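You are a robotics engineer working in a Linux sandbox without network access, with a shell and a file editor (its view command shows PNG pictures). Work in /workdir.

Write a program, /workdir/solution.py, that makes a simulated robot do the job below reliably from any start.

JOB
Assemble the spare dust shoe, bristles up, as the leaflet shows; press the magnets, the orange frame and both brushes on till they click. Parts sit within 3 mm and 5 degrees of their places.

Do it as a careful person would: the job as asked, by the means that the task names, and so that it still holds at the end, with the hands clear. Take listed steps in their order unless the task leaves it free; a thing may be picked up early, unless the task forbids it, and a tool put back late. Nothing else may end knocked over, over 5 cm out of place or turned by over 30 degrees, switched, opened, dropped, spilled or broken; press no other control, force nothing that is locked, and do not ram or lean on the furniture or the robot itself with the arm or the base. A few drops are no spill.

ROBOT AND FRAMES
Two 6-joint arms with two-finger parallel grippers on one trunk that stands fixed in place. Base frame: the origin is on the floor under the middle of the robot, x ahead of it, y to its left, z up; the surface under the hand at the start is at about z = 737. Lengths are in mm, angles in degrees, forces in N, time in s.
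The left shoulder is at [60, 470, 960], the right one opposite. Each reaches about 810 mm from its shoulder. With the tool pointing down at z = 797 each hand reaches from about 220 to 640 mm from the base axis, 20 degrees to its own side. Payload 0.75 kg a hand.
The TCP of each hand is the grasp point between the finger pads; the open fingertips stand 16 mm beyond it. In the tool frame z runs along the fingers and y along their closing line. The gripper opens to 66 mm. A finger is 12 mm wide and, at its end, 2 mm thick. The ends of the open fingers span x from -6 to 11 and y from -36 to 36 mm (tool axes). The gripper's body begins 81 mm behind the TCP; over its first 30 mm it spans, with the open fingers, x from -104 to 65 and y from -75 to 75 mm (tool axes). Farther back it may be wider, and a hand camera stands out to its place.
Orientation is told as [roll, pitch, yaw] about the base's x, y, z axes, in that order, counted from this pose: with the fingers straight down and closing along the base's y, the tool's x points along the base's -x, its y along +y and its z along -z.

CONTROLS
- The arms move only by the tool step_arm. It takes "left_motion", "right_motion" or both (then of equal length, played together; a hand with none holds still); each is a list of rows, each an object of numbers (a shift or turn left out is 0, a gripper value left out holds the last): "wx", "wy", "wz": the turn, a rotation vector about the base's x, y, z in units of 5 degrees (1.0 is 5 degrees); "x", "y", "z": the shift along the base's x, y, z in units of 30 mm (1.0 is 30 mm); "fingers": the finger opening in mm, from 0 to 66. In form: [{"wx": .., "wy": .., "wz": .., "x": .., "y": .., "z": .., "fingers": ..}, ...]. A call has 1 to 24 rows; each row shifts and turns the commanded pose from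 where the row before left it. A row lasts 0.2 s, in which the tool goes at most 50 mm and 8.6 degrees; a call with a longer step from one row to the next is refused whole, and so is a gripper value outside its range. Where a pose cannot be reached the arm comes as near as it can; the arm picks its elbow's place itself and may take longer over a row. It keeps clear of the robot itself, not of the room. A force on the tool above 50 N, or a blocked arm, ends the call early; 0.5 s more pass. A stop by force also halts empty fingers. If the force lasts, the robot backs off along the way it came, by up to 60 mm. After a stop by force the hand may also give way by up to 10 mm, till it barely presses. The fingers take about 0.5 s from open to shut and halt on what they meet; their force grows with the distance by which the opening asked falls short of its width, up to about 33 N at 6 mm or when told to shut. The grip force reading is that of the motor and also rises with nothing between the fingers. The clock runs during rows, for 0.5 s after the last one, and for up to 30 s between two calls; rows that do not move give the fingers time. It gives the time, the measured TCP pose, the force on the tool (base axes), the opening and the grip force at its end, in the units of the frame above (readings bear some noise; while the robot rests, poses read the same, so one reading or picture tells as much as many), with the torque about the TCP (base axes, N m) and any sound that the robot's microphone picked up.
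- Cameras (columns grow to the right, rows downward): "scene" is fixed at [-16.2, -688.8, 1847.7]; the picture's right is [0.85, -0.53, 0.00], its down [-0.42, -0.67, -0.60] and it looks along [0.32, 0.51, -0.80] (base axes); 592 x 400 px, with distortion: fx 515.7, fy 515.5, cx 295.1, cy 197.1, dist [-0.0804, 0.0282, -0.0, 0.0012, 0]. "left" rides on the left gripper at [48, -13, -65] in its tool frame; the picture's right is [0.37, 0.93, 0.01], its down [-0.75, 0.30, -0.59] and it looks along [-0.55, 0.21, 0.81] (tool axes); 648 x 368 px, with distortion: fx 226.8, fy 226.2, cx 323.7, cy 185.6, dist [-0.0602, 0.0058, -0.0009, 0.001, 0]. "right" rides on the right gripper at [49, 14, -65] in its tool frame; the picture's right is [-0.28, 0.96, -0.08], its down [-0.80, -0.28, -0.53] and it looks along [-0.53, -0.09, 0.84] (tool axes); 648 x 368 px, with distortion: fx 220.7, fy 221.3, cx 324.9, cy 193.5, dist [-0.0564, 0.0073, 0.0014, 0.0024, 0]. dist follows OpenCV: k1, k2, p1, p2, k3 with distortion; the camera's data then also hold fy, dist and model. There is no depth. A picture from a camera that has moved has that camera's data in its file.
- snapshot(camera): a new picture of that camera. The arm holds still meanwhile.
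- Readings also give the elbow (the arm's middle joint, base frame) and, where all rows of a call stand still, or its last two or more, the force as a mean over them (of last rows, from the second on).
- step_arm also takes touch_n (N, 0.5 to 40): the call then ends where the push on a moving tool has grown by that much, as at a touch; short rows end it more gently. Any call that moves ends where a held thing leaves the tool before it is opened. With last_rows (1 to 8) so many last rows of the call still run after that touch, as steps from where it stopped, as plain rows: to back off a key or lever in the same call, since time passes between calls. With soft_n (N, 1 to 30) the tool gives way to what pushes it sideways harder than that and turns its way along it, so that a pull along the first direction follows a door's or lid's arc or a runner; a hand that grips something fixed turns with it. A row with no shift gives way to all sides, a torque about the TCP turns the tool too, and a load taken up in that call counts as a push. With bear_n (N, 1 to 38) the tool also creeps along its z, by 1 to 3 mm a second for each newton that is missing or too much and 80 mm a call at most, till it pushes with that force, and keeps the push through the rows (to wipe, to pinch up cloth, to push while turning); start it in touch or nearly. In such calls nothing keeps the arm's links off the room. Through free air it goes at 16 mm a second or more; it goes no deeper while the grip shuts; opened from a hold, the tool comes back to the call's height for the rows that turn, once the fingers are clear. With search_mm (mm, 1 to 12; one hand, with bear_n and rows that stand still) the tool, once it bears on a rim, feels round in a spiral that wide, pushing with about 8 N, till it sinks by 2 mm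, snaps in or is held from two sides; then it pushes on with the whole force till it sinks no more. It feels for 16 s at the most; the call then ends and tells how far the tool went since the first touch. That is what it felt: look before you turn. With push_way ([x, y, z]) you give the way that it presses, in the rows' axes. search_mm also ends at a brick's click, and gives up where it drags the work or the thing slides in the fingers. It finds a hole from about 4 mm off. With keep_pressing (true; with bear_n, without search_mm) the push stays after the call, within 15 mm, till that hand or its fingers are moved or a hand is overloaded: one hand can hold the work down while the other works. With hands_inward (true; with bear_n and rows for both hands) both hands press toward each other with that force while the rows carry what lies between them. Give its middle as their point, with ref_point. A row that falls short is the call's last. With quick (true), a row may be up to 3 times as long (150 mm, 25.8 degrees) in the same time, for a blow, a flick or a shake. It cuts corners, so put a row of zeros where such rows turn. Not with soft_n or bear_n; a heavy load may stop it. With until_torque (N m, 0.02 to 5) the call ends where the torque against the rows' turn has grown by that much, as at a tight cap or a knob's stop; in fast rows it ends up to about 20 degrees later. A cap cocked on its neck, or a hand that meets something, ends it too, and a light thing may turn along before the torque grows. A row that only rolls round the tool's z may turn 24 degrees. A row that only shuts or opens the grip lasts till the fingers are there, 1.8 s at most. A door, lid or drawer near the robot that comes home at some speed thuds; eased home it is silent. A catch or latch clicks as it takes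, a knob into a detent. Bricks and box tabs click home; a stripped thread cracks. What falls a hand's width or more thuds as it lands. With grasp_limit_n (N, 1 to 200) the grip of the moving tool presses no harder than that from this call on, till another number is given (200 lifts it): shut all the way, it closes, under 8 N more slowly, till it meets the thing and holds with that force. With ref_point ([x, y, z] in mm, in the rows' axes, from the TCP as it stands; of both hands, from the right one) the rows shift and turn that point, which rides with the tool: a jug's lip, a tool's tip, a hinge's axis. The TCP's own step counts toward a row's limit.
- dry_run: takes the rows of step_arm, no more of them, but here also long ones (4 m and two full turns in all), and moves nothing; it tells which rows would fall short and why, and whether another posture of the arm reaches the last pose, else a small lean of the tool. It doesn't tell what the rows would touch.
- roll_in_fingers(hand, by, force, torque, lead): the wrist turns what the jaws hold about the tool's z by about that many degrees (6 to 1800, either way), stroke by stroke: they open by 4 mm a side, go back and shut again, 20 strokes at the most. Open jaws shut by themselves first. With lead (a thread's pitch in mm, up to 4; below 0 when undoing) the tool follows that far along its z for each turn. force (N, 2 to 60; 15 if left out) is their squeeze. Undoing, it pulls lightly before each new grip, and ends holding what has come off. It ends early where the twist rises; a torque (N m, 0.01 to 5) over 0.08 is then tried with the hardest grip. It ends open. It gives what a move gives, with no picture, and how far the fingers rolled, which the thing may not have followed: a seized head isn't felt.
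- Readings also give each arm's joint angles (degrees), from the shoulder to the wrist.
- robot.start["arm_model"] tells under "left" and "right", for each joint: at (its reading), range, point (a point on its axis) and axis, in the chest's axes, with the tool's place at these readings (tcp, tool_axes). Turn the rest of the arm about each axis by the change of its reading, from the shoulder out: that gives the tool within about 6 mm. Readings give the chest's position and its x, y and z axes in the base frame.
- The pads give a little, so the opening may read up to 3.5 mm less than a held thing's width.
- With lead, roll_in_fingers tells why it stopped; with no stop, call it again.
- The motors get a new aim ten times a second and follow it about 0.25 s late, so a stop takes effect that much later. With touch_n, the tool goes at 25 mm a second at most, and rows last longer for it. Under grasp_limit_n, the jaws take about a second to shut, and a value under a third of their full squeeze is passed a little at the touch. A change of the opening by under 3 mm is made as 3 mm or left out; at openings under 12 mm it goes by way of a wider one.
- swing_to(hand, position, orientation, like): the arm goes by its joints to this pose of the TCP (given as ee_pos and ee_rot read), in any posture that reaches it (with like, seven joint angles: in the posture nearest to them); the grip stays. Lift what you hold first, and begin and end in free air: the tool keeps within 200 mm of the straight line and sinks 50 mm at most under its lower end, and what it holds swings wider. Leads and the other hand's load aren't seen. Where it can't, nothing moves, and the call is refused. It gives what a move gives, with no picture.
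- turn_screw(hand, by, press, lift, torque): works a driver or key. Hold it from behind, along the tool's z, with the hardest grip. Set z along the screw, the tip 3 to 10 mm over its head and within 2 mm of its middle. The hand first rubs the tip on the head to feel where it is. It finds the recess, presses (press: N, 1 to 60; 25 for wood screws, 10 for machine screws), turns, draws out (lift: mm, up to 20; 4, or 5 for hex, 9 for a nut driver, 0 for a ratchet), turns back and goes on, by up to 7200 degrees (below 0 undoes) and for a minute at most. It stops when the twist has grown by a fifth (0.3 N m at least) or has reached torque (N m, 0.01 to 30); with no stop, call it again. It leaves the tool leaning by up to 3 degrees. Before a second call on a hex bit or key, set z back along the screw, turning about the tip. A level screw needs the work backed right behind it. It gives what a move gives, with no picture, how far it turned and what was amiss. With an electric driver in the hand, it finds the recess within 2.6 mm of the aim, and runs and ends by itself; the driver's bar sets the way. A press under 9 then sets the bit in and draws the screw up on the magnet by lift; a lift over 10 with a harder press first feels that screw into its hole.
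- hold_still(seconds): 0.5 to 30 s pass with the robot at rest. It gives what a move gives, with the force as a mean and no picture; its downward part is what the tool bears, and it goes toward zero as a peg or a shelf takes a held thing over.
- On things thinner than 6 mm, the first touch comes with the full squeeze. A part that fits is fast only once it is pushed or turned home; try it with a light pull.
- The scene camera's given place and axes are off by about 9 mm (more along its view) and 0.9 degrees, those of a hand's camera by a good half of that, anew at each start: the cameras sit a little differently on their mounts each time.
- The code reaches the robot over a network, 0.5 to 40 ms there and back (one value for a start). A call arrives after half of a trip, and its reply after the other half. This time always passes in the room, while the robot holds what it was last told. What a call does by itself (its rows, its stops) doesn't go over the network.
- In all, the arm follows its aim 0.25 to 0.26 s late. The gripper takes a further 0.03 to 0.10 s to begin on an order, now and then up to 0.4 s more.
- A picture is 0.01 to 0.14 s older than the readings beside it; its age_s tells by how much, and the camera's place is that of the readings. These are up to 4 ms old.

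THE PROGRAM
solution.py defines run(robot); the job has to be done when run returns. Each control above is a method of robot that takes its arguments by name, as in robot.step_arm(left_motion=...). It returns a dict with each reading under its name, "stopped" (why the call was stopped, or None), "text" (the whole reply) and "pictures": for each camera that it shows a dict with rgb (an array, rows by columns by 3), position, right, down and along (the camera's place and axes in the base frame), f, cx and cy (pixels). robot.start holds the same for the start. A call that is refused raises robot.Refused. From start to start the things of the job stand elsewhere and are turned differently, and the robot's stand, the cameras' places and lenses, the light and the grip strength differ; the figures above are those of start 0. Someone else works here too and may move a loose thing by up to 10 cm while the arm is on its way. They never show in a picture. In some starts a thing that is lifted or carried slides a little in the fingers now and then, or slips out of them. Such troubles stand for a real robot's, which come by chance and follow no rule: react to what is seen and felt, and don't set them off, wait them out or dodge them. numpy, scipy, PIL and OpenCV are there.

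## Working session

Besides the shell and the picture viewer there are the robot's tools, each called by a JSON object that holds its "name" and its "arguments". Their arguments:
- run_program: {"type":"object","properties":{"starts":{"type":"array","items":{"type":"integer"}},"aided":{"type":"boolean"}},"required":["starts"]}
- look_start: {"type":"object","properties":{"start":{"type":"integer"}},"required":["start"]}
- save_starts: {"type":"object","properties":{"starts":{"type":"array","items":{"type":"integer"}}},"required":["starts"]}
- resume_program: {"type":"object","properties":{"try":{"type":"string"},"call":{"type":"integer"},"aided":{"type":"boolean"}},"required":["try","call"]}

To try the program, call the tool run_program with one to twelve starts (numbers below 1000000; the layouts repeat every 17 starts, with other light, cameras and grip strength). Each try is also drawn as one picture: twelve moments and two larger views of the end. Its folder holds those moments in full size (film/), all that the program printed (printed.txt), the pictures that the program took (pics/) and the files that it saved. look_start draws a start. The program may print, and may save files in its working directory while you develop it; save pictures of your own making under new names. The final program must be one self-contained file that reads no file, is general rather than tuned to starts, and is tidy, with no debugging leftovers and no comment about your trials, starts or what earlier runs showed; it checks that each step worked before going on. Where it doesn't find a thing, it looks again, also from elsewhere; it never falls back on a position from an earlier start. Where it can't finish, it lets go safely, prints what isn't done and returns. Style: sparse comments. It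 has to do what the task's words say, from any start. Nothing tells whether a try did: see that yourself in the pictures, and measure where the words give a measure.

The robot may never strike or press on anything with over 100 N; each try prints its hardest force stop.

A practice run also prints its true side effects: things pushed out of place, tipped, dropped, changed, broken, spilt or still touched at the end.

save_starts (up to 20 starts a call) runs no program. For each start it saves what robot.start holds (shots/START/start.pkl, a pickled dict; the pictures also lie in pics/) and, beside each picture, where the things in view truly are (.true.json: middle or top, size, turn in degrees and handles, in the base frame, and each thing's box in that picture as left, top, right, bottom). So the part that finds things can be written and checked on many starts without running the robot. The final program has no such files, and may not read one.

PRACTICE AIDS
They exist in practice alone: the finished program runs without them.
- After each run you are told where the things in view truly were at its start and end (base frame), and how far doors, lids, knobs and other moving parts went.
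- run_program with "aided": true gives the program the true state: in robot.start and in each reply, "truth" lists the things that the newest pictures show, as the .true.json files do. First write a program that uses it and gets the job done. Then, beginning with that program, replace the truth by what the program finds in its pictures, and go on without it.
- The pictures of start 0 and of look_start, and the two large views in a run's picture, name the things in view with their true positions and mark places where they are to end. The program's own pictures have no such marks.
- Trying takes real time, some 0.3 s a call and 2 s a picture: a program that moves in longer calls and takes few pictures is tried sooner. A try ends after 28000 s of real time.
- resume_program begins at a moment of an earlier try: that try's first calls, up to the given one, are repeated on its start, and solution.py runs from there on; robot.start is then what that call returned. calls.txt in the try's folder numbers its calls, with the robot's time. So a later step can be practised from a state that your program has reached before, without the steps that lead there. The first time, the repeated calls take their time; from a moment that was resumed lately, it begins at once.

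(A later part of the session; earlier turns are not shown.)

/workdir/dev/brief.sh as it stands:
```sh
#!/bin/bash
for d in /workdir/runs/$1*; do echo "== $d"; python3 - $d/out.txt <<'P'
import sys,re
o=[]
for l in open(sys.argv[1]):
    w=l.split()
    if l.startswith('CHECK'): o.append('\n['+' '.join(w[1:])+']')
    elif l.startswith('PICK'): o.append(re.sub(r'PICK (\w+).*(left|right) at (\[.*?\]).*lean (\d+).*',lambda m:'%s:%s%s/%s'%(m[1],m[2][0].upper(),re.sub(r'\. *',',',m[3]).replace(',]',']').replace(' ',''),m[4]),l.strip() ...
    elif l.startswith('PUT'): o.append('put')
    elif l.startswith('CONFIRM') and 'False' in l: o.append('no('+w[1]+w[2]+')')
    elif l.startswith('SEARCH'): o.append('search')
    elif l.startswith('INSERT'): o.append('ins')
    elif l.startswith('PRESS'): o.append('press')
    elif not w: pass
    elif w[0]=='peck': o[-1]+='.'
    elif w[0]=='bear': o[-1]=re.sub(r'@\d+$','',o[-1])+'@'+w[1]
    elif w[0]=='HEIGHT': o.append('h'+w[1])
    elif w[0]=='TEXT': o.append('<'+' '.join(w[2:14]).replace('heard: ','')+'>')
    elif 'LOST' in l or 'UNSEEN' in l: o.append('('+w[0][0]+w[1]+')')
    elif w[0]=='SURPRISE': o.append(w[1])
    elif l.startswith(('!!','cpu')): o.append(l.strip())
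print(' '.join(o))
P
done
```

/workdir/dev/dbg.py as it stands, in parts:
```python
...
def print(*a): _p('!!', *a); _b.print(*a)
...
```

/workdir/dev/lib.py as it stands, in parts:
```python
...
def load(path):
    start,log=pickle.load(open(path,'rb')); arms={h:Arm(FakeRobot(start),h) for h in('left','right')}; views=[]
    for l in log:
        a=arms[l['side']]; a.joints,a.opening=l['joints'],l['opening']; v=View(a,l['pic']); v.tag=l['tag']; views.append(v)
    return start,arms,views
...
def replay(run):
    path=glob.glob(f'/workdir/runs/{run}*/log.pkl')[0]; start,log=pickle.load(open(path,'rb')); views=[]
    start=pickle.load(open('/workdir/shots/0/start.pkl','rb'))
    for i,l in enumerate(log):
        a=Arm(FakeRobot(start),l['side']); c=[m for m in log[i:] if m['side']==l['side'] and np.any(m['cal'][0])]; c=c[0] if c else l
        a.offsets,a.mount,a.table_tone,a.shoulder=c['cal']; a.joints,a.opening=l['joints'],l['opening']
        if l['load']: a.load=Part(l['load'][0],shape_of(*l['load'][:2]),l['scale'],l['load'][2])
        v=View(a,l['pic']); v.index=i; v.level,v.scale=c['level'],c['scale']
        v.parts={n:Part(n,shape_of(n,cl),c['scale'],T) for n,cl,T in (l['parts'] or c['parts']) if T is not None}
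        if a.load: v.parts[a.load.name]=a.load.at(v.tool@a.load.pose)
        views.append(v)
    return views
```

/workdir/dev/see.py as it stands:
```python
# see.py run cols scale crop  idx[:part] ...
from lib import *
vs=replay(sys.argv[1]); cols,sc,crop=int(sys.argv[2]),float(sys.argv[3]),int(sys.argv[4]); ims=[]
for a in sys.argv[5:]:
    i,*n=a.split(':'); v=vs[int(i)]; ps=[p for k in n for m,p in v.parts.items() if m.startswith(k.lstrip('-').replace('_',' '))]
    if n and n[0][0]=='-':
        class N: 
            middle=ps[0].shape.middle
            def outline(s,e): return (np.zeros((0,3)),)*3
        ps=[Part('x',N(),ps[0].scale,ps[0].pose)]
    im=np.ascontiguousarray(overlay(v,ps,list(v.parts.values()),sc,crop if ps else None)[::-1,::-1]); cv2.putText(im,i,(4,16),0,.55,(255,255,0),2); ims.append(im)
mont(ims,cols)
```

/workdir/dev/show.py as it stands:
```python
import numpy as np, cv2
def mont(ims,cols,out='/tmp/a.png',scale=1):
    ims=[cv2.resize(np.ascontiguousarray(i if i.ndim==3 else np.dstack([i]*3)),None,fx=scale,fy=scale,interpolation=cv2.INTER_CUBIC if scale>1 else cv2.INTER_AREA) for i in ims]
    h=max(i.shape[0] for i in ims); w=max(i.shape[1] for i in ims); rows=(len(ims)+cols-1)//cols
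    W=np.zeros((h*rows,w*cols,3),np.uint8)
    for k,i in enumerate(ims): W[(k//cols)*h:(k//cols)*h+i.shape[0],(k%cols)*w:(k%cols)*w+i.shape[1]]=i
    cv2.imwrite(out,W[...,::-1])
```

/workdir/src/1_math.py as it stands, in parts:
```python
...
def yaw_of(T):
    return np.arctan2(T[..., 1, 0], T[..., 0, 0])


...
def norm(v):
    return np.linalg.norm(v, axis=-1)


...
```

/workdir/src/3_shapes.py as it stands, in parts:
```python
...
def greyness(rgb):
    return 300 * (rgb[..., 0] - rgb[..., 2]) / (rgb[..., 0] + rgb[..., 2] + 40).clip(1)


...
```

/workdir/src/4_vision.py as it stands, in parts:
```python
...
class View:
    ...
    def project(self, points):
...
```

```bash
cd /workdir; dev/brief.sh 021
```

```text
== /workdir/runs/021_start0

[body 77 level 736.3 scale 0.984] body:L[484,-40]/24 put 
[first magnet 102] narrow:R[472,-238]/12 put first:R[518,-187]/0 (t#32) !! Trying again: the first magnet is not where it was. 
[recover 130] no(#39first) first:R[466,-124]/34 (t#42) put first:R[405,-261]/0 put first:L[345,0]/0 (t#52) ins. <snap>@8 
[second magnet 235] second:R[680,-235]/34 put second:R[396,-285]/0 put second:L[354,-6]/0 ins. <snap>@8 
[collar 309] collar:L[279,141]/0 ins.@8 press@8 h-0.3 
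[grille 348] grille:R[318,-288]/12 put grille:L[351,-6]/0 ins.@8 press@8 h-0.8 
[frame 411] frame:R[360,-132]/24 ins.@8 press@17 <snap>@24 h-0.5 
[wide brush 453] wide:L[368,265]/0 #97 !! Trying again: something stands on the free table. 
[recover 456] wide:L[368,266]/0 ins.@8 press (t#109) (t#109)@17 <snap>@24 h-15.1 
[narrow brush 527] narrow:R[435,-6]/0 put narrow:L[330,-54]/0 ins (t#120) (t#120) (t#120).@8 press (t#121) (t#121)@17 <snap>@24 h-16.1 !! The dust shoe is assembled. cpu 66
== /workdir/runs/021_start1

[body 76 level 734.0 scale 0.971] narrow:L[497,342]/0 put body:L[450,79]/0 put 
[first magnet 128] first:R[394,-58]/0 put first:L[378,-48]/34 put first:L[420,93]/0 ins.. <snap>@8 
[second magnet 203] second:R[442,-78]/0 put second:L[378,-39]/34 put second:L[429,111]/0 ins...... <snap>@8 
[collar 289] collar:L[361,232]/0 ins.@8 press@8 h0.4 
[grille 329] grille:R[421,-124]/12 put grille:L[396,9]/0 ins.@8 press@8 h0.3 
[frame 392] frame:L[324,56]/0 ins.@8 press (t#88)@17 <snap>@24 h0.5 
[wide brush 436] wide:L[324,-129]/24 ins (t#92) (t#92)...@8 press@17 <snap>@24 h-14.0 
[narrow brush 484] narrow:L[582,342]/0 ins (t#99) (t#99) (t#99) (t#100) (t#100) (t#100).@8 press@17 <snap>@24 h-15.8 !! The dust shoe is assembled. cpu 61
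== /workdir/runs/021_start11
no(#20first) 
[body 79 level 731.0 scale 0.976] wide:L[525,324]/0 put body:L[546,59]/36 put 
[first magnet 127] first:R[439,-112]/0 put first:L[366,-63]/34 put first:L[402,612]/0 ins.... <snap>@8 
[second magnet 205] second:R[422,-47]/0 (t#48) !! Trying again: the second magnet is not where it was. 
[recover 209] second:R[422,-47]/0 put second:L[423,-51]/34 put second:L[357,588]/0 ins. <snap>@8 
[collar 307] collar:L[368,325]/0 ins.@8 press@8 h-0.1 
[grille 345] grille:R[375,-184]/0 put grille:L[384,-48]/12 ins....@8 press@8 h0.2 
[frame 414] frame:L[394,75]/0 ins.@8 press@8 <snap>@17 h-0.1 
[wide brush 455] wide:L[402,435]/0 ins.@8 press <snap> h-11.4 
[narrow brush 498] narrow:R[566,-112]/24 #103 !! Trying again: something stands on the free table. 
[recover 502] narrow:R[566,-113]/24 put narrow:L[450,45]/0 ins. <snap>@8 !! The dust shoe is assembled. cpu 65
== /workdir/runs/021_start3
no(#21second) no(#22second) 
[body 82 level 738.5 scale 0.975] collar:L[483,390]/0 put body:L[558,82]/36 put 
[first magnet 133] first:L[353,-5]/39 put first:L[396,618]/0 ins.. <snap>@8 
[second magnet 186] narrow:R[537,-89]/12 put second:R[620,-100]/39 put !! Trying again: the right hand met something. 
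[recover 234] put second:R[621,-159]/24 put second:L[363,-36]/12 (t#67) !! Trying again: the second magnet is not where it was. 
[recover 297] second:L[366,-36]/12 ins..@8 press <snap> h0.3 
[collar 369] collar:L[393,297]/0 ins.@8 press@8 h-0.1 
[grille 411] grille:R[446,-111]/24 put grille:L[492,33]/12 ins.@8 press@8 h0.6 
[frame 478] frame:L[406,100]/0 ins.@8 press@8 <snap>@17 h0.7 
[wide brush 518] wide:L[541,256]/0 ins.@8 press@17 <snap>@24 h-14.0 
[narrow brush 565] narrow:L[415,-32]/12 (h#117) ins (t#118) (t#118) (t#118) (t#119) (t#119) (t#119).@8 press@40 h-12.5 press@40 h-11.2 press@40 h-15.7 !! Trying again: the narrow brush is not home. 
[recover 666] narrow:L[418,390]/0 ins.@8 press <snap>@8 h-13.6 !! The dust shoe is assembled. cpu 73
== /workdir/runs/021_start4
no(#21second) no(#22second) no(#23second) search search search search search search search search search search search search <stopped in row 7 (left hand): the force on the tool passed> !! Stopped: the left hand was stopped. Not fitted: frame, wide brush, narrow brush, collar, grille, first magnet, second magnet. cpu 76
== /workdir/runs/021_start5

[body 76 level 738.4 scale 0.926] body:L[571,61]/12 put 
[first magnet 100] first:R[351,-132]/39 put first:L[384,12]/0 ins................ <snap>@8 
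[second magnet 195] second:R[488,-190]/39 (t#41) put second:L[354,12]/0 ins....... <snap>@8 
[collar 266] collar:L[564,343]/0 ins..@8 press@8 h-0.2 
[grille 310] grille:L[429,-15]/12 ins.@8 press@8 h-0.1 
[frame 353] frame:L[421,124]/0 <stopped in row 8 (left hand): the held thing left the tool;> !! Trying again: the left hand was stopped. 
[recover 366] !! Trying again: the frame slipped out. 
[recover 366] frame:L[412,121]/0 ins. <snap>@8 
[wide brush 418] wide:R[536,-86]/12 #80 !! Trying again: something stands on the free table. 
[recover 422] wide:R[536,-87]/12 (h#89) put wide:L[387,-15]/0 ins (h#95).@8 press (t#97) (t#97)@8 <snap>@17 h-13.5 
[narrow brush 516] narrow:L[409,326]/0 ins.@8 press@17 <snap>@24 h-16.6 !! The dust shoe is assembled. cpu 58
== /workdir/runs/021_start6

[body 75 level 740.4 scale 0.953] grille:L[477,343]/0 put body:L[541,114]/12 put 
[first magnet 124] first:R[349,-29]/0 (t#33) put first:R[378,-141]/44 (t#37) !! Trying again: the first magnet is not where it was. 
[recover 151] first:R[378,-141]/39 (t#45) put first:L[372,-6]/0 ins <stopped in row 7 (left hand): the held thing left the tool;> !! Trying again: the left hand was stopped. 
[recover 215] !! Trying again: the first magnet slipped out. 
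[recover 215] no(#60first) no(#61first) search no(#62first) search no(#63first) search search search search search search search search no(#70first) search !! Trying again: the first magnet is not to be found. 
[recover 280] no(#79second) no(#80second) search search search search search search search search search search search no(#90second) search search search !! Trying again: the second magnet is not to be found. 
[recover 359] no(#100second) first:L[466,-26]/34 put first:L[435,564]/0 ins.... (t#112).... (t#113).... (t#114).... !! Trying again: the first magnet does not go in. 
[recover 468] no(#122second) no(#123second) no(#124second) search no(#125second) search no(#126second) search search search search search search search search search search !! Trying again: the second magnet is not to be found. 
[recover 539] no(#142second) no(#143second) search no(#145second) search no(#147second) search search search search no(#152second) no(#152second) search search search search !! Trying again: the second magnet is not to be found. 
[recover 607] no(#162second) no(#162second) search no(#164second) search <thud, thud> <stopped in row 6 (left hand): the held thing left the tool;> !! Trying again: the left hand was stopped. !! Stopped: the left hand was stopped. Not fitted: frame, wide brush, narrow brush, collar, grille, first magnet, second magnet. put <thud> !! The left hand is not clear: the first magnet slipped out. cpu 175
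```

```bash
cd /workdir && cat runs/021_start4/out.txt; cd dev; rm -f /tmp/a.png; python3 see.py 021_start4 3 1 0 3 4 6 19:grille 20:first 21 22 23 24
```

```text
CONFIRM #14 body [454. 159.] True Body  0.99  0.99 -
CONFIRM #15 frame [309. 129.] True Frame  0.94  0.94  0.93
CONFIRM #16 wide brush [414. 388.] True Brush  0.80 -  0.80
CONFIRM #17 narrow brush [448. -66.] True Brush  0.94  0.94 -
CONFIRM #18 collar [267. 335.] True Collar  0.76  0.73  0.75
CONFIRM #19 grille [313. -34.] True Grille  0.97  0.97 -
CONFIRM #20 first magnet [370. -79.] True LyingMagnet - -  0.79  0.79
CONFIRM #21 second magnet [370. -16.] False LyingMagnet - - - -
CONFIRM #22 second magnet [370. -17.] False LyingMagnet - - -  0.58
CONFIRM #23 second magnet [370. -16.] False LyingMagnet - - -  0.58
SEARCH [168. 264. 737.]
SEARCH [ 591. -207.  737.]
SEARCH [ 651. -213.  737.]
SEARCH [ 705. -186.  737.]
SEARCH [204. -93. 737.]
SEARCH [576.  60. 737.]
SEARCH [183. 324. 737.]
SEARCH [564. 627. 737.]
SEARCH [120.  36. 737.]
SEARCH [225. -36. 737.]
SEARCH [636. 567. 737.]
SEARCH [729. 465. 737.]
   TEXT t=331 stopped in row 7 (left hand): the force on the tool passed its limit at 55 N (the readings are from after the stop); the commanded
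!! Stopped: the left hand was stopped. Not fitted: frame, wide brush, narrow brush, collar, grille, first magnet, second magnet.
cpu 76
```

View /tmp/a.png

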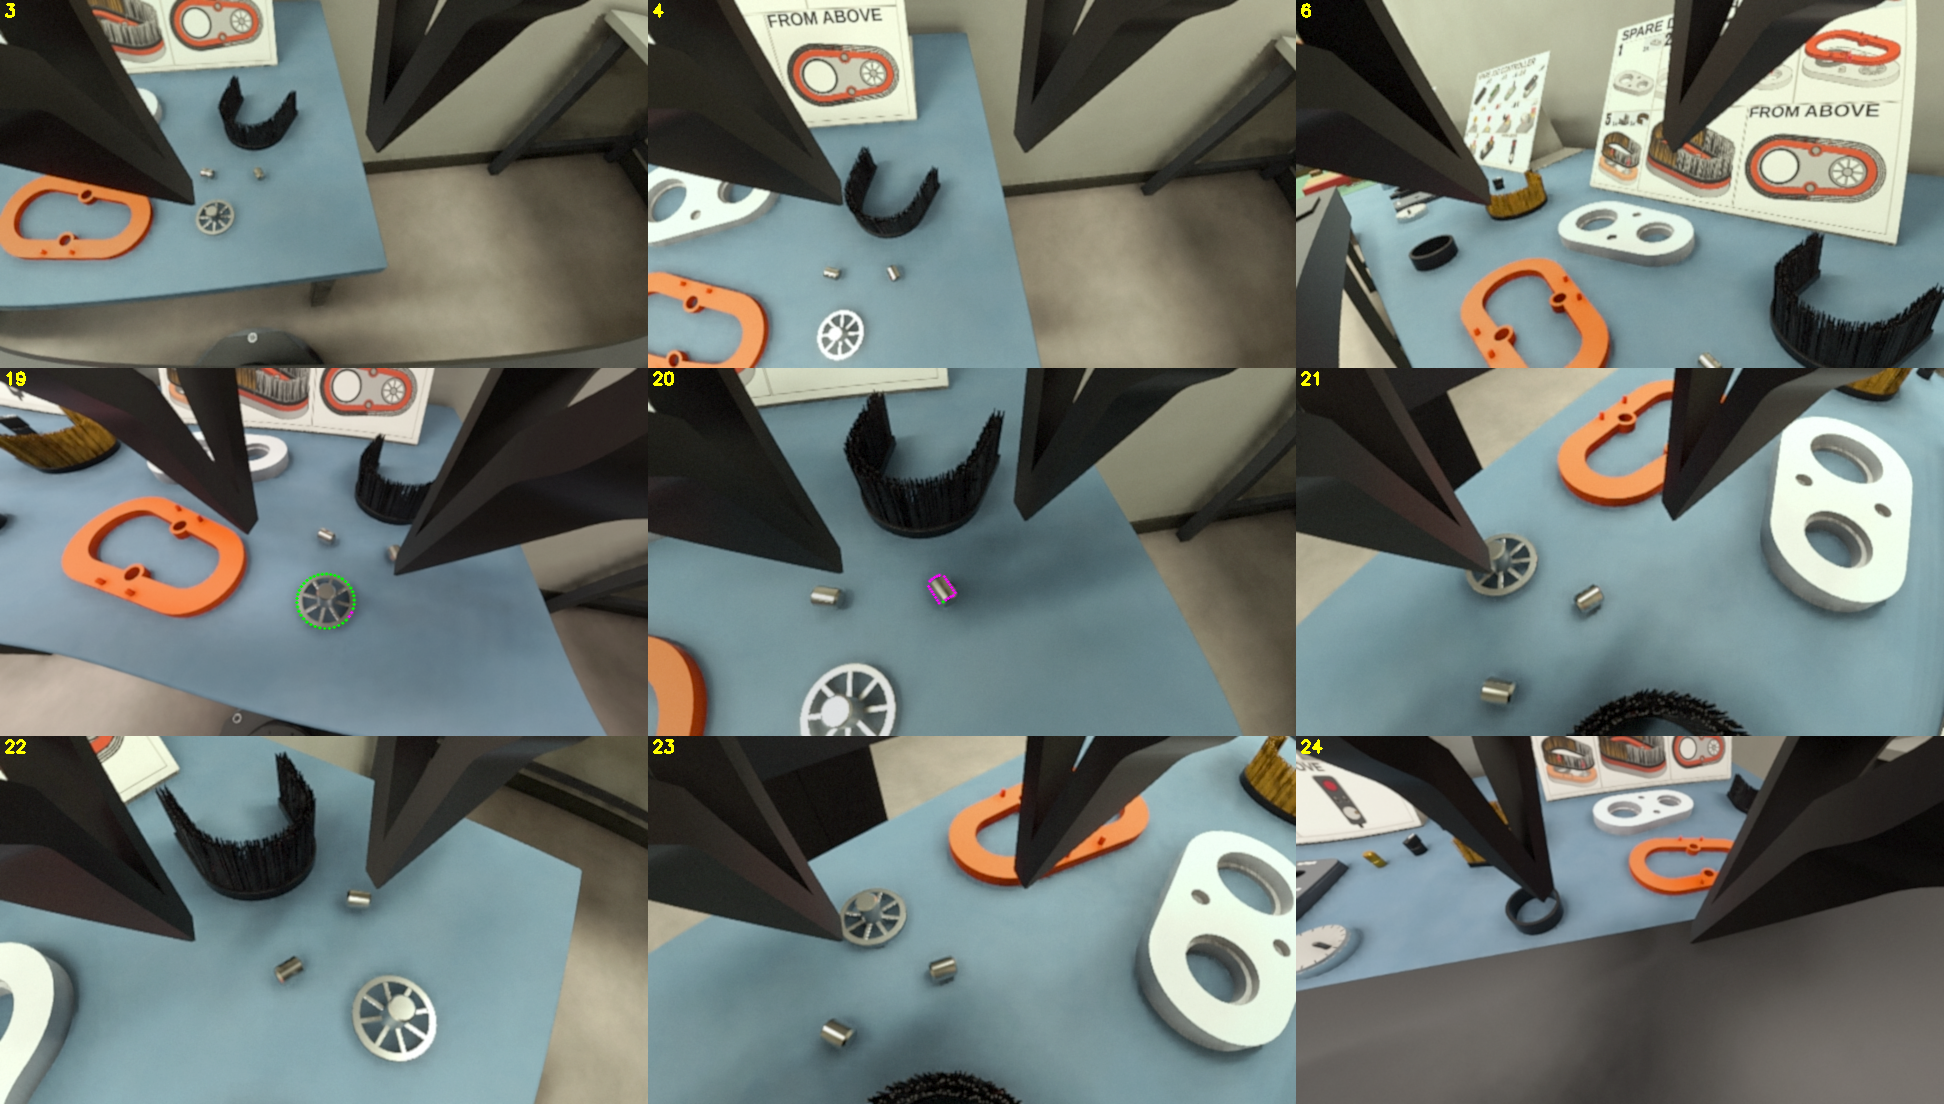

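```bash
cd /workdir/dev && cat > mdata.py <<'P'
# collects close views of magnets
from lib import *
import re,os
out=[]
for d in sorted(glob.glob('/workdir/runs/02[0-9]_start*')):
    run=os.path.basename(d)
    if not os.path.exists(d+'/log.pkl'): continue
    vs=replay(run)
    for l in open(d+'/out.txt'):
        m=re.match(r'\s+track #(\d+) (\w+ magnet) (Lying|Magne) (LOST)?',l)
        if m:
            v=vs[int(m[1])]; p=v.parts[m[2]]; out.append((run,v.index,p.name,m[3],p.place,yaw_of(p.pose),bool(m[4]),'track'))
        m=re.match(r'CONFIRM #(\d+) (\w+ magnet) \[\s*(\S+)\s+(\S+)\] (True|False) (\w{5})',l)
        if m:
            v=vs[int(m[1])]; out.append((run,v.index,m[2],m[6],np.array([float(m[3]),float(m[4]),v.level+6]),None,m[5]=='False','confirm'))
pickle.dump(out,open('mdata.pkl','wb')); print(len(out))
P
python3 mdata.py; cat > x.py <<'P'
from lib import *
D=pickle.load(open('mdata.pkl','rb')); ims=[]; cache={}
for run,i,name,form,place,yaw,lost,kind in D:
    if not lost or (run=='021_start6' and i>58): continue
    vs=cache.setdefault(run,None) or replay(run); cache[run]=vs; v=vs[i]
    u=v.project(place); r=22*v.focal[0]/norm(place-v.eye)*1.1
    M=np.array([[r/120,0,u[0]-r],[0,r/120,u[1]-r]]); im=cv2.warpAffine((255*(v.rgb/255)**.75).astype(np.uint8),M,(240,240),flags=cv2.INTER_CUBIC|cv2.WARP_INVERSE_MAP)
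    g=cv2.warpAffine(np.clip((greyness(v.rgb)-v.arm.table_tone)*2.5+60,0,255).astype(np.uint8),M,(240,240),flags=cv2.INTER_CUBIC|cv2.WARP_INVERSE_MAP)
    im=np.ascontiguousarray(np.hstack([np.dstack([g]*3),im])[::-1,::-1]); cv2.putText(im,f'{run[4:]} {i} {form} {kind}',(4,14),0,.45,(255,255,0),1); ims.append(im)
mont(ims,4)
P
rm -f /tmp/a.png; python3 x.py
```

```text
155
```

View /tmp/a.png

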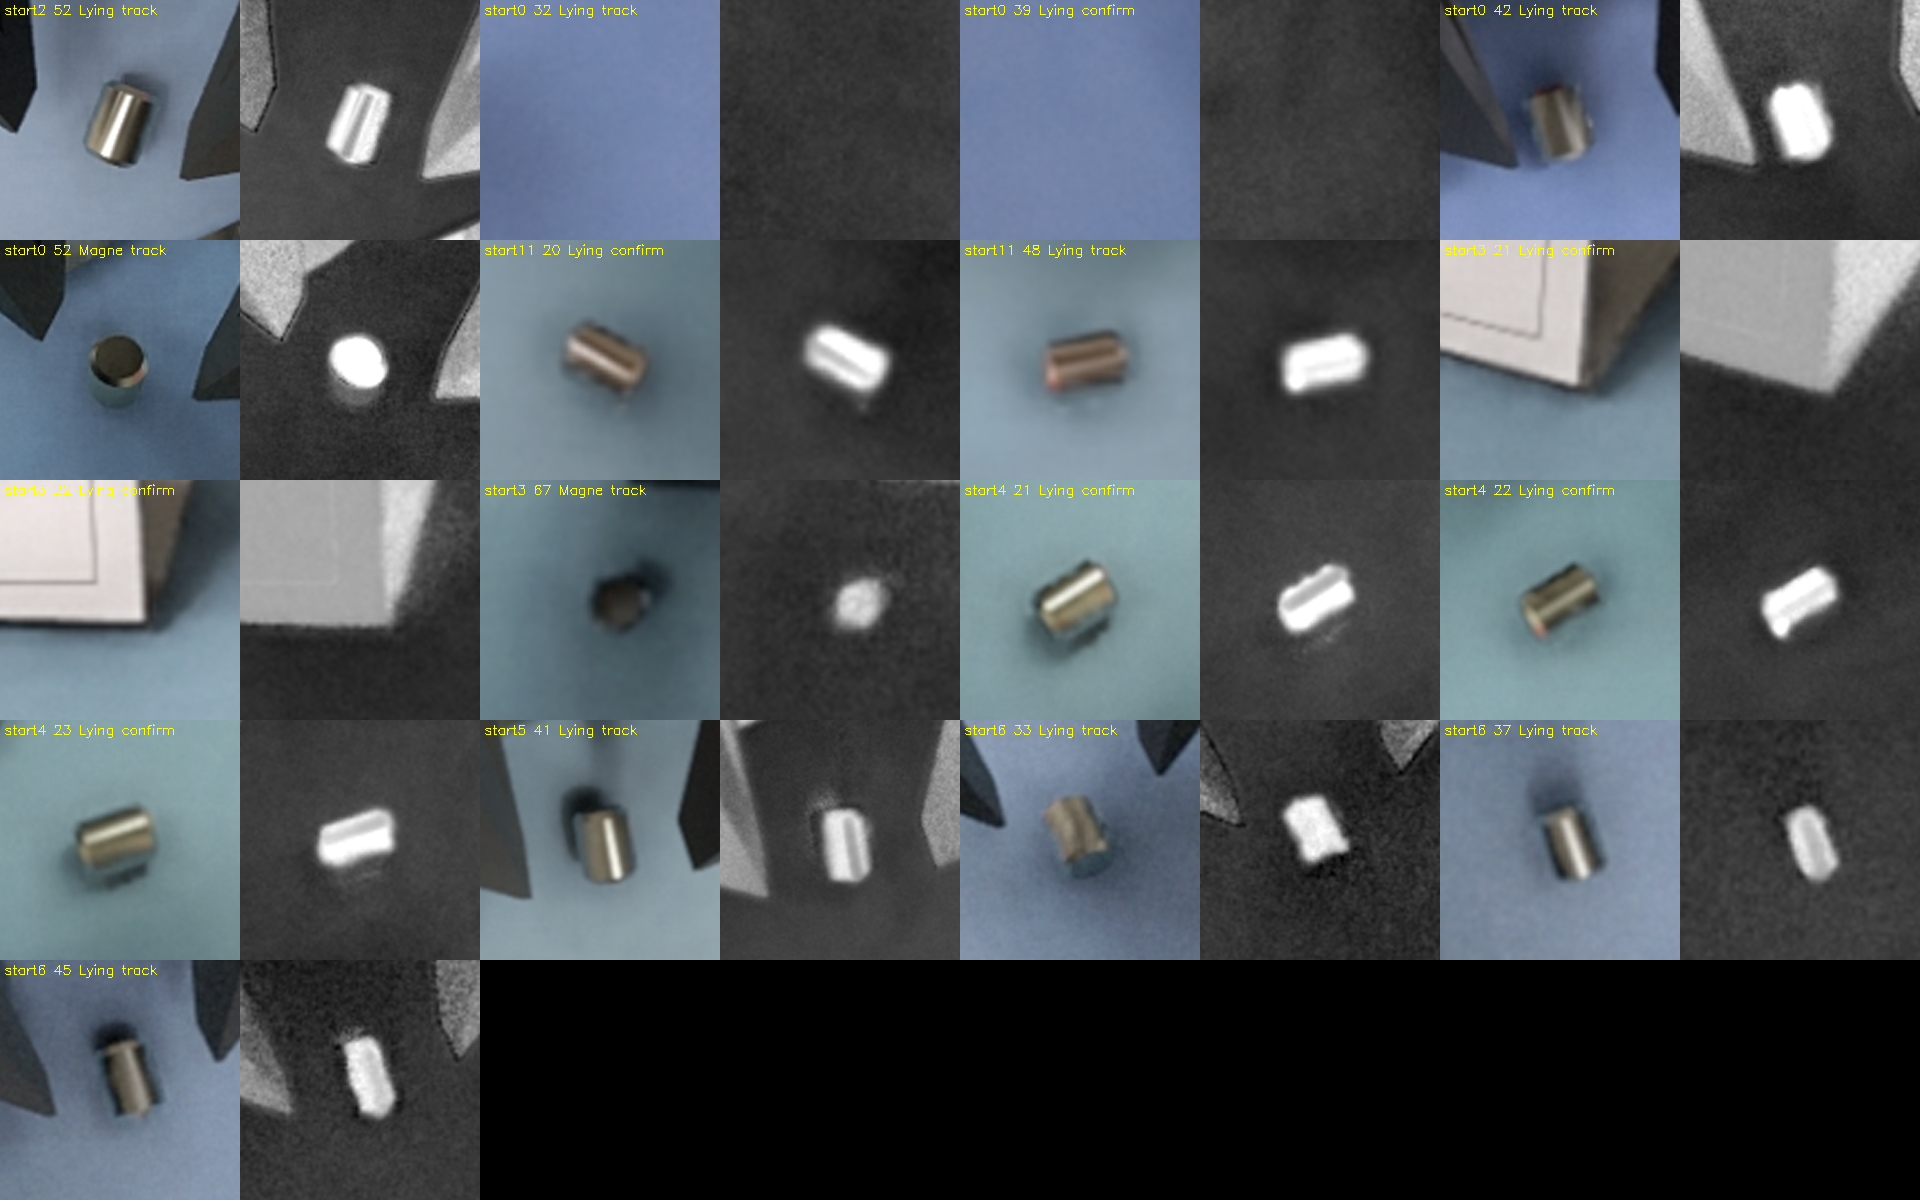

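```bash
cd /workdir && sed -n '/CHECKPOINT recover 151/,/CHECKPOINT recover 280/p' runs/021_start6/out.txt | cut -c1-220 | head -40; grep -n -A3 "thud" runs/021_start6/out.txt | cut -c1-250; cd dev; rm -f /tmp/a.png; python3 see.py 021_start6 3 1 0 51 52 53 54 55 110 111 112 113
```

```text
CHECKPOINT recover 151 
PICK first magnet right at [ 378. -141.] grip [-1. -0.  5.] lean 39 call 172
   track #44 first magnet Lying [-0.3   0.15  1.33] share 0.58 n 14
   track #45 first magnet Lying LOST
   settle x1 [ 0.01  0.04  0.25  0.09 -0.13  0.01]
   width 11.4 closed 10.1 lifted 10.1
PUT first magnet [372.  -6.] -159
PICK first magnet left at [372.  -6.] grip [0. 0. 7.] lean 0 call 195
   track #49 first magnet Magne [ 0.37  0.49 -0.  ] share 0.71 n 17
   track #50 first magnet Magne [0.32 0.24 0.  ] share 0.58 n 14
   settle x1 [ 0.96  0.32  1.09 -0.01 -0.11 -0.15]
   width 11.4 closed 10.1 lifted 10.1
INSERT first magnet call 208
   track #52 body  [ 0.44 -1.4  -0.36] share 0.92 n 197
   track #53 body  [-0.1  -0.06  0.01] share 0.83 n 155
   TEXT t=385 stopped in row 7 (left hand): the held thing left the tool; the commanded pose is now the measured one
!! Trying again: the left hand was stopped.
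CHECKPOINT recover 215 
!! Trying again: the first magnet slipped out.
CHECKPOINT recover 215 
CONFIRM #60 first magnet [701. 503.] False LyingMagnet - - - - -
CONFIRM #61 first magnet [ 653. -135.] False LyingMagnet - - - - - -
SEARCH [561. 615. 740.]
CONFIRM #62 first magnet [ 837. -221.] False LyingMagnet
SEARCH [507. 525. 740.]
CONFIRM #63 first magnet [ 820. -226.] False Magnet
SEARCH [561. 309. 740.]
SEARCH [711. 261. 740.]
SEARCH [ 435. -108.  740.]
SEARCH [501. 627. 740.]
SEARCH [669. 558. 740.]
SEARCH [651. 447. 740.]
SEARCH [ 837. -174.  740.]
SEARCH [564. -63. 740.]
CONFIRM #70 first magnet [ 823. -201.] False Magnet
SEARCH [438. 432. 740.]
!! Trying again: the first magnet is not to be found.
CHECKPOINT recover 280 
177:   TEXT t=1260 heard: thud, thud
178-   TEXT t=1260 stopped in row 6 (left hand): the held thing left the tool; the commanded pose is now the measured one
179-!! Trying again: the left hand was stopped.
180-!! Stopped: the left hand was stopped. Not fitted: frame, wide brush, narrow brush, collar, grille, first magnet, second magnet.
--
182:   TEXT t=1264 heard: thud
183-!! The left hand is not clear: the first magnet slipped out.
184-cpu 175
```

View /tmp/a.png

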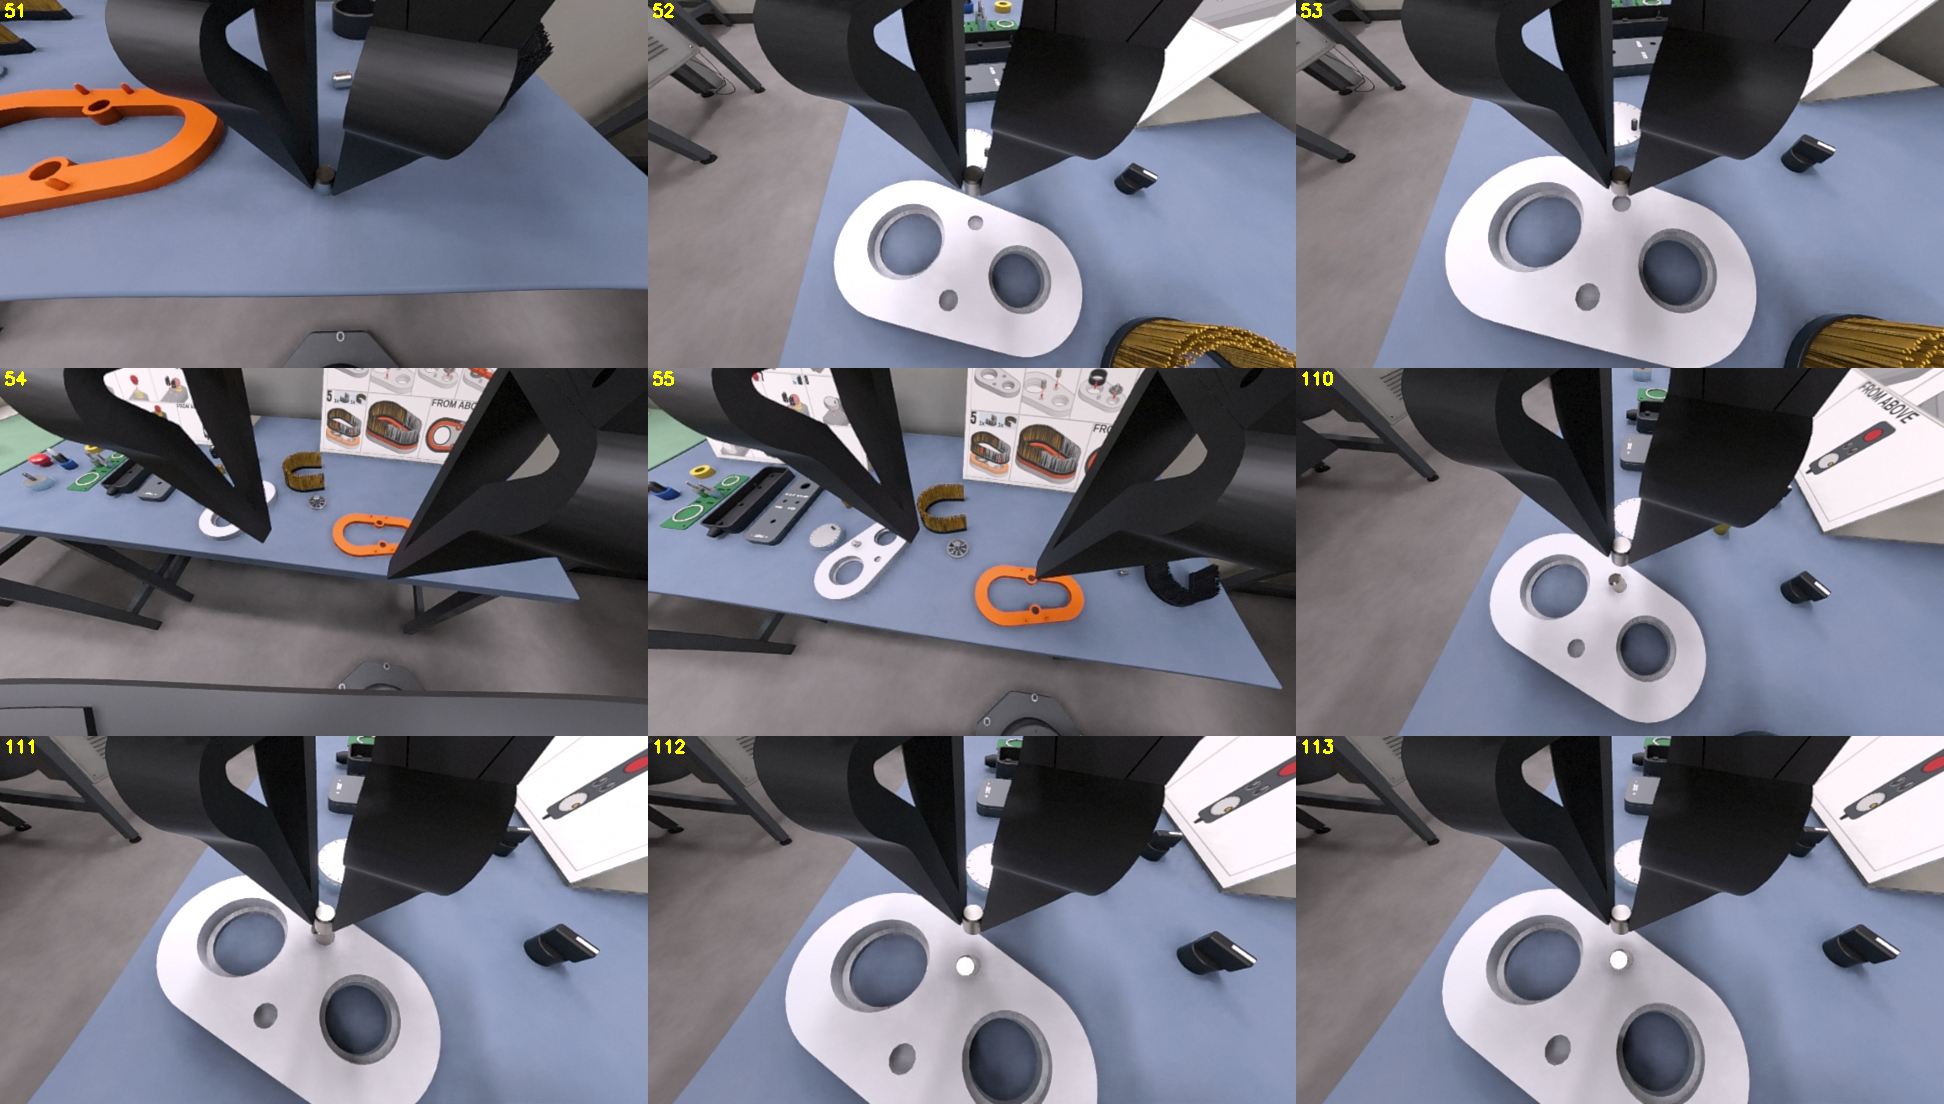

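```bash
cd /workdir && sed -n '/CHECKPOINT first/,/CHECKPOINT collar/p' runs/021_start5/out.txt | cut -c1-120; cd dev; rm -f /tmp/a.png; python3 see.py 021_start5 4 3 240 33:first 34:first 35:body:first 36:body:first 37:body:first 39:body:first 46:second 49:body:second
```

```text
CHECKPOINT first magnet 100 
PICK first magnet right at [ 351. -132.] grip [-1. -0.  4.] lean 39 call 100
   track #27 first magnet Lying [ 0.62 -0.83 -7.59] share 0.62 n 15
   track #28 first magnet Lying [-0.17 -0.02 -1.77] share 0.58 n 14
   settle x3 [-0.69 -0.3  -0.2  -0.15  0.02 -0.02]
   width 11.1 closed 9.9 lifted 9.9
PUT first magnet [384.  12.] 167
PICK first magnet left at [384.  12.] grip [0. 0. 7.] lean 0 call 125
   track #32 first magnet Magne [-1.8   0.67 -0.  ] share 1.00 n 24
   track #33 first magnet Magne [0.46 0.66 0.  ] share 0.83 n 20
   settle x4 [ 0.51  1.14 -1.39  0.39  0.1  -0.03]
   width 11.1 closed 9.9 lifted 9.9
INSERT first magnet call 141
   track #35 body  [0.08 0.13 0.14] share 0.96 n 141
   track #36 body  [-0.27  0.1   0.03] share 0.98 n 123
   settle x4 [ 1.15 -0.15  0.76 -0.02 -0.17  0.26]
   peck [ 2.24  0.48  3.07  0.16 -0.47  0.02] F 20
   peck [ 0.03  0.26  2.64  0.13 -0.16 -0.13] F 21
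   peck [-0.24  0.14  2.49  0.09  0.02 -0.58] F 20
   peck [-0.07 -0.16  2.17  0.1  -0.3   0.24] F 19
   track #37 body  [0.03 0.02 0.04] share 0.98 n 131
   settle x4 [-0.38 -1.12  1.3  -0.19  0.13 -0.14]
   peck [ 0.07  0.3   2.37  0.15  0.13 -0.27] F 19
   peck [-0.05  4.11  2.42  0.13 -0.19 -0.14] F 20
   peck [ 0.89 -0.26  2.25  0.06 -0.14  0.17] F 17
   peck [ 3.98  1.14  2.06  0.05 -0.35  0.11] F 18
   track #38 body  [ 0.1  -0.04 -0.04] share 0.96 n 128
   settle x4 [-0.88 -0.6  -0.56  0.16  0.18  0.32]
   peck [-2.65 -0.03  2.13  0.06 -0.22 -0.11] F 15
   peck [ 2.03 -0.05  2.02 -0.03 -0.27 -0.22] F 18
   peck [-0.89  2.77  1.88 -0.01 -0.34  0.11] F 18
   peck [ 2.26 -2.78  1.99  0.02 -0.46 -0.11] F 17
   track #39 body  [ 0.03  0.03 -0.04] share 0.99 n 124
   settle x4 [ 0.67 -1.01 -0.86 -0.14 -0.15  0.17]
   peck [ 0.62  3.47  2.03 -0.01 -0.01 -0.28] F 18
   peck [-1.4  -3.21  1.64  0.02  0.16 -0.07] F 18
   peck [ 1.31  2.14  1.91  0.19 -0.14 -0.09] F 15
   peck [-1.35 -1.67 -2.42  0.06 -0.04  0.17] F 6
   TEXT t=371 heard: snap
   bear 8 [-0.98 -1.06 -6.7   0.14 -0.09  0.14] F 12 open 9.9
CHECKPOINT second magnet 195 
PICK second magnet right at [ 488. -190.] grip [-1. -0.  4.] lean 39 call 195
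   track #40 second magnet Lying [-0.42  0.02 -3.87] share 0.58 n 14
   track #41 second magnet Lying LOST
   settle x2 [-0.12 -0.05  0.2   0.14 -0.09  0.  ]
   width 11.1 closed 10.2 lifted 9.9
PUT second magnet [354.  12.] -77
PICK second magnet left at [354.  12.] grip [0. 0. 7.] lean 0 call 222
   track #45 second magnet Magne [ 0.07  4.11 -0.  ] share 0.79 n 19
   track #46 second magnet Magne [0.25 0.75 0.  ] share 0.79 n 19
   settle x3 [-0.44  0.06 -0.92 -0.11 -0.11 -0.09]
   width 11.1 closed 9.9 lifted 9.5
INSERT second magnet call 237
   track #48 body  [-0.78 -0.67  0.25] share 0.97 n 133
   track #49 body  [-0.13  0.33 -0.12] share 0.98 n 118
   settle x2 [-0.49  0.4  -0.02  0.04  0.45  0.2 ]
   peck [-0.47  1.2   2.28  0.13 -0.27  0.1 ] F 18
   peck [ 0.32 -0.15  2.3  -0.1  -0.08 -0.05] F 19
   peck [ 1.57  0.86  2.35  0.12 -0.32  0.06] F 17
   peck [-0.66 -0.55  1.98 -0.09 -0.14  0.1 ] F 16
   track #50 body  [-0.26  0.    0.13] share 0.94 n 109
   settle x4 [ 0.26 -0.78 -0.77 -0.18  0.15  0.16]
   peck [ 1.78  0.9   1.95  0.08 -0.54  0.11] F 18
   peck [ 0.72  0.49  1.85  0.07 -0.45 -0.05] F 16
   peck [-0.49 -2.48 -2.33 -0.15 -0.41 -0.11] F 7
   TEXT t=490 heard: snap
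   bear 8 [-0.65 -1.77 -6.7  -0.03 -0.4  -0.18] F 16 open 9.9
CHECKPOINT collar 266 
```

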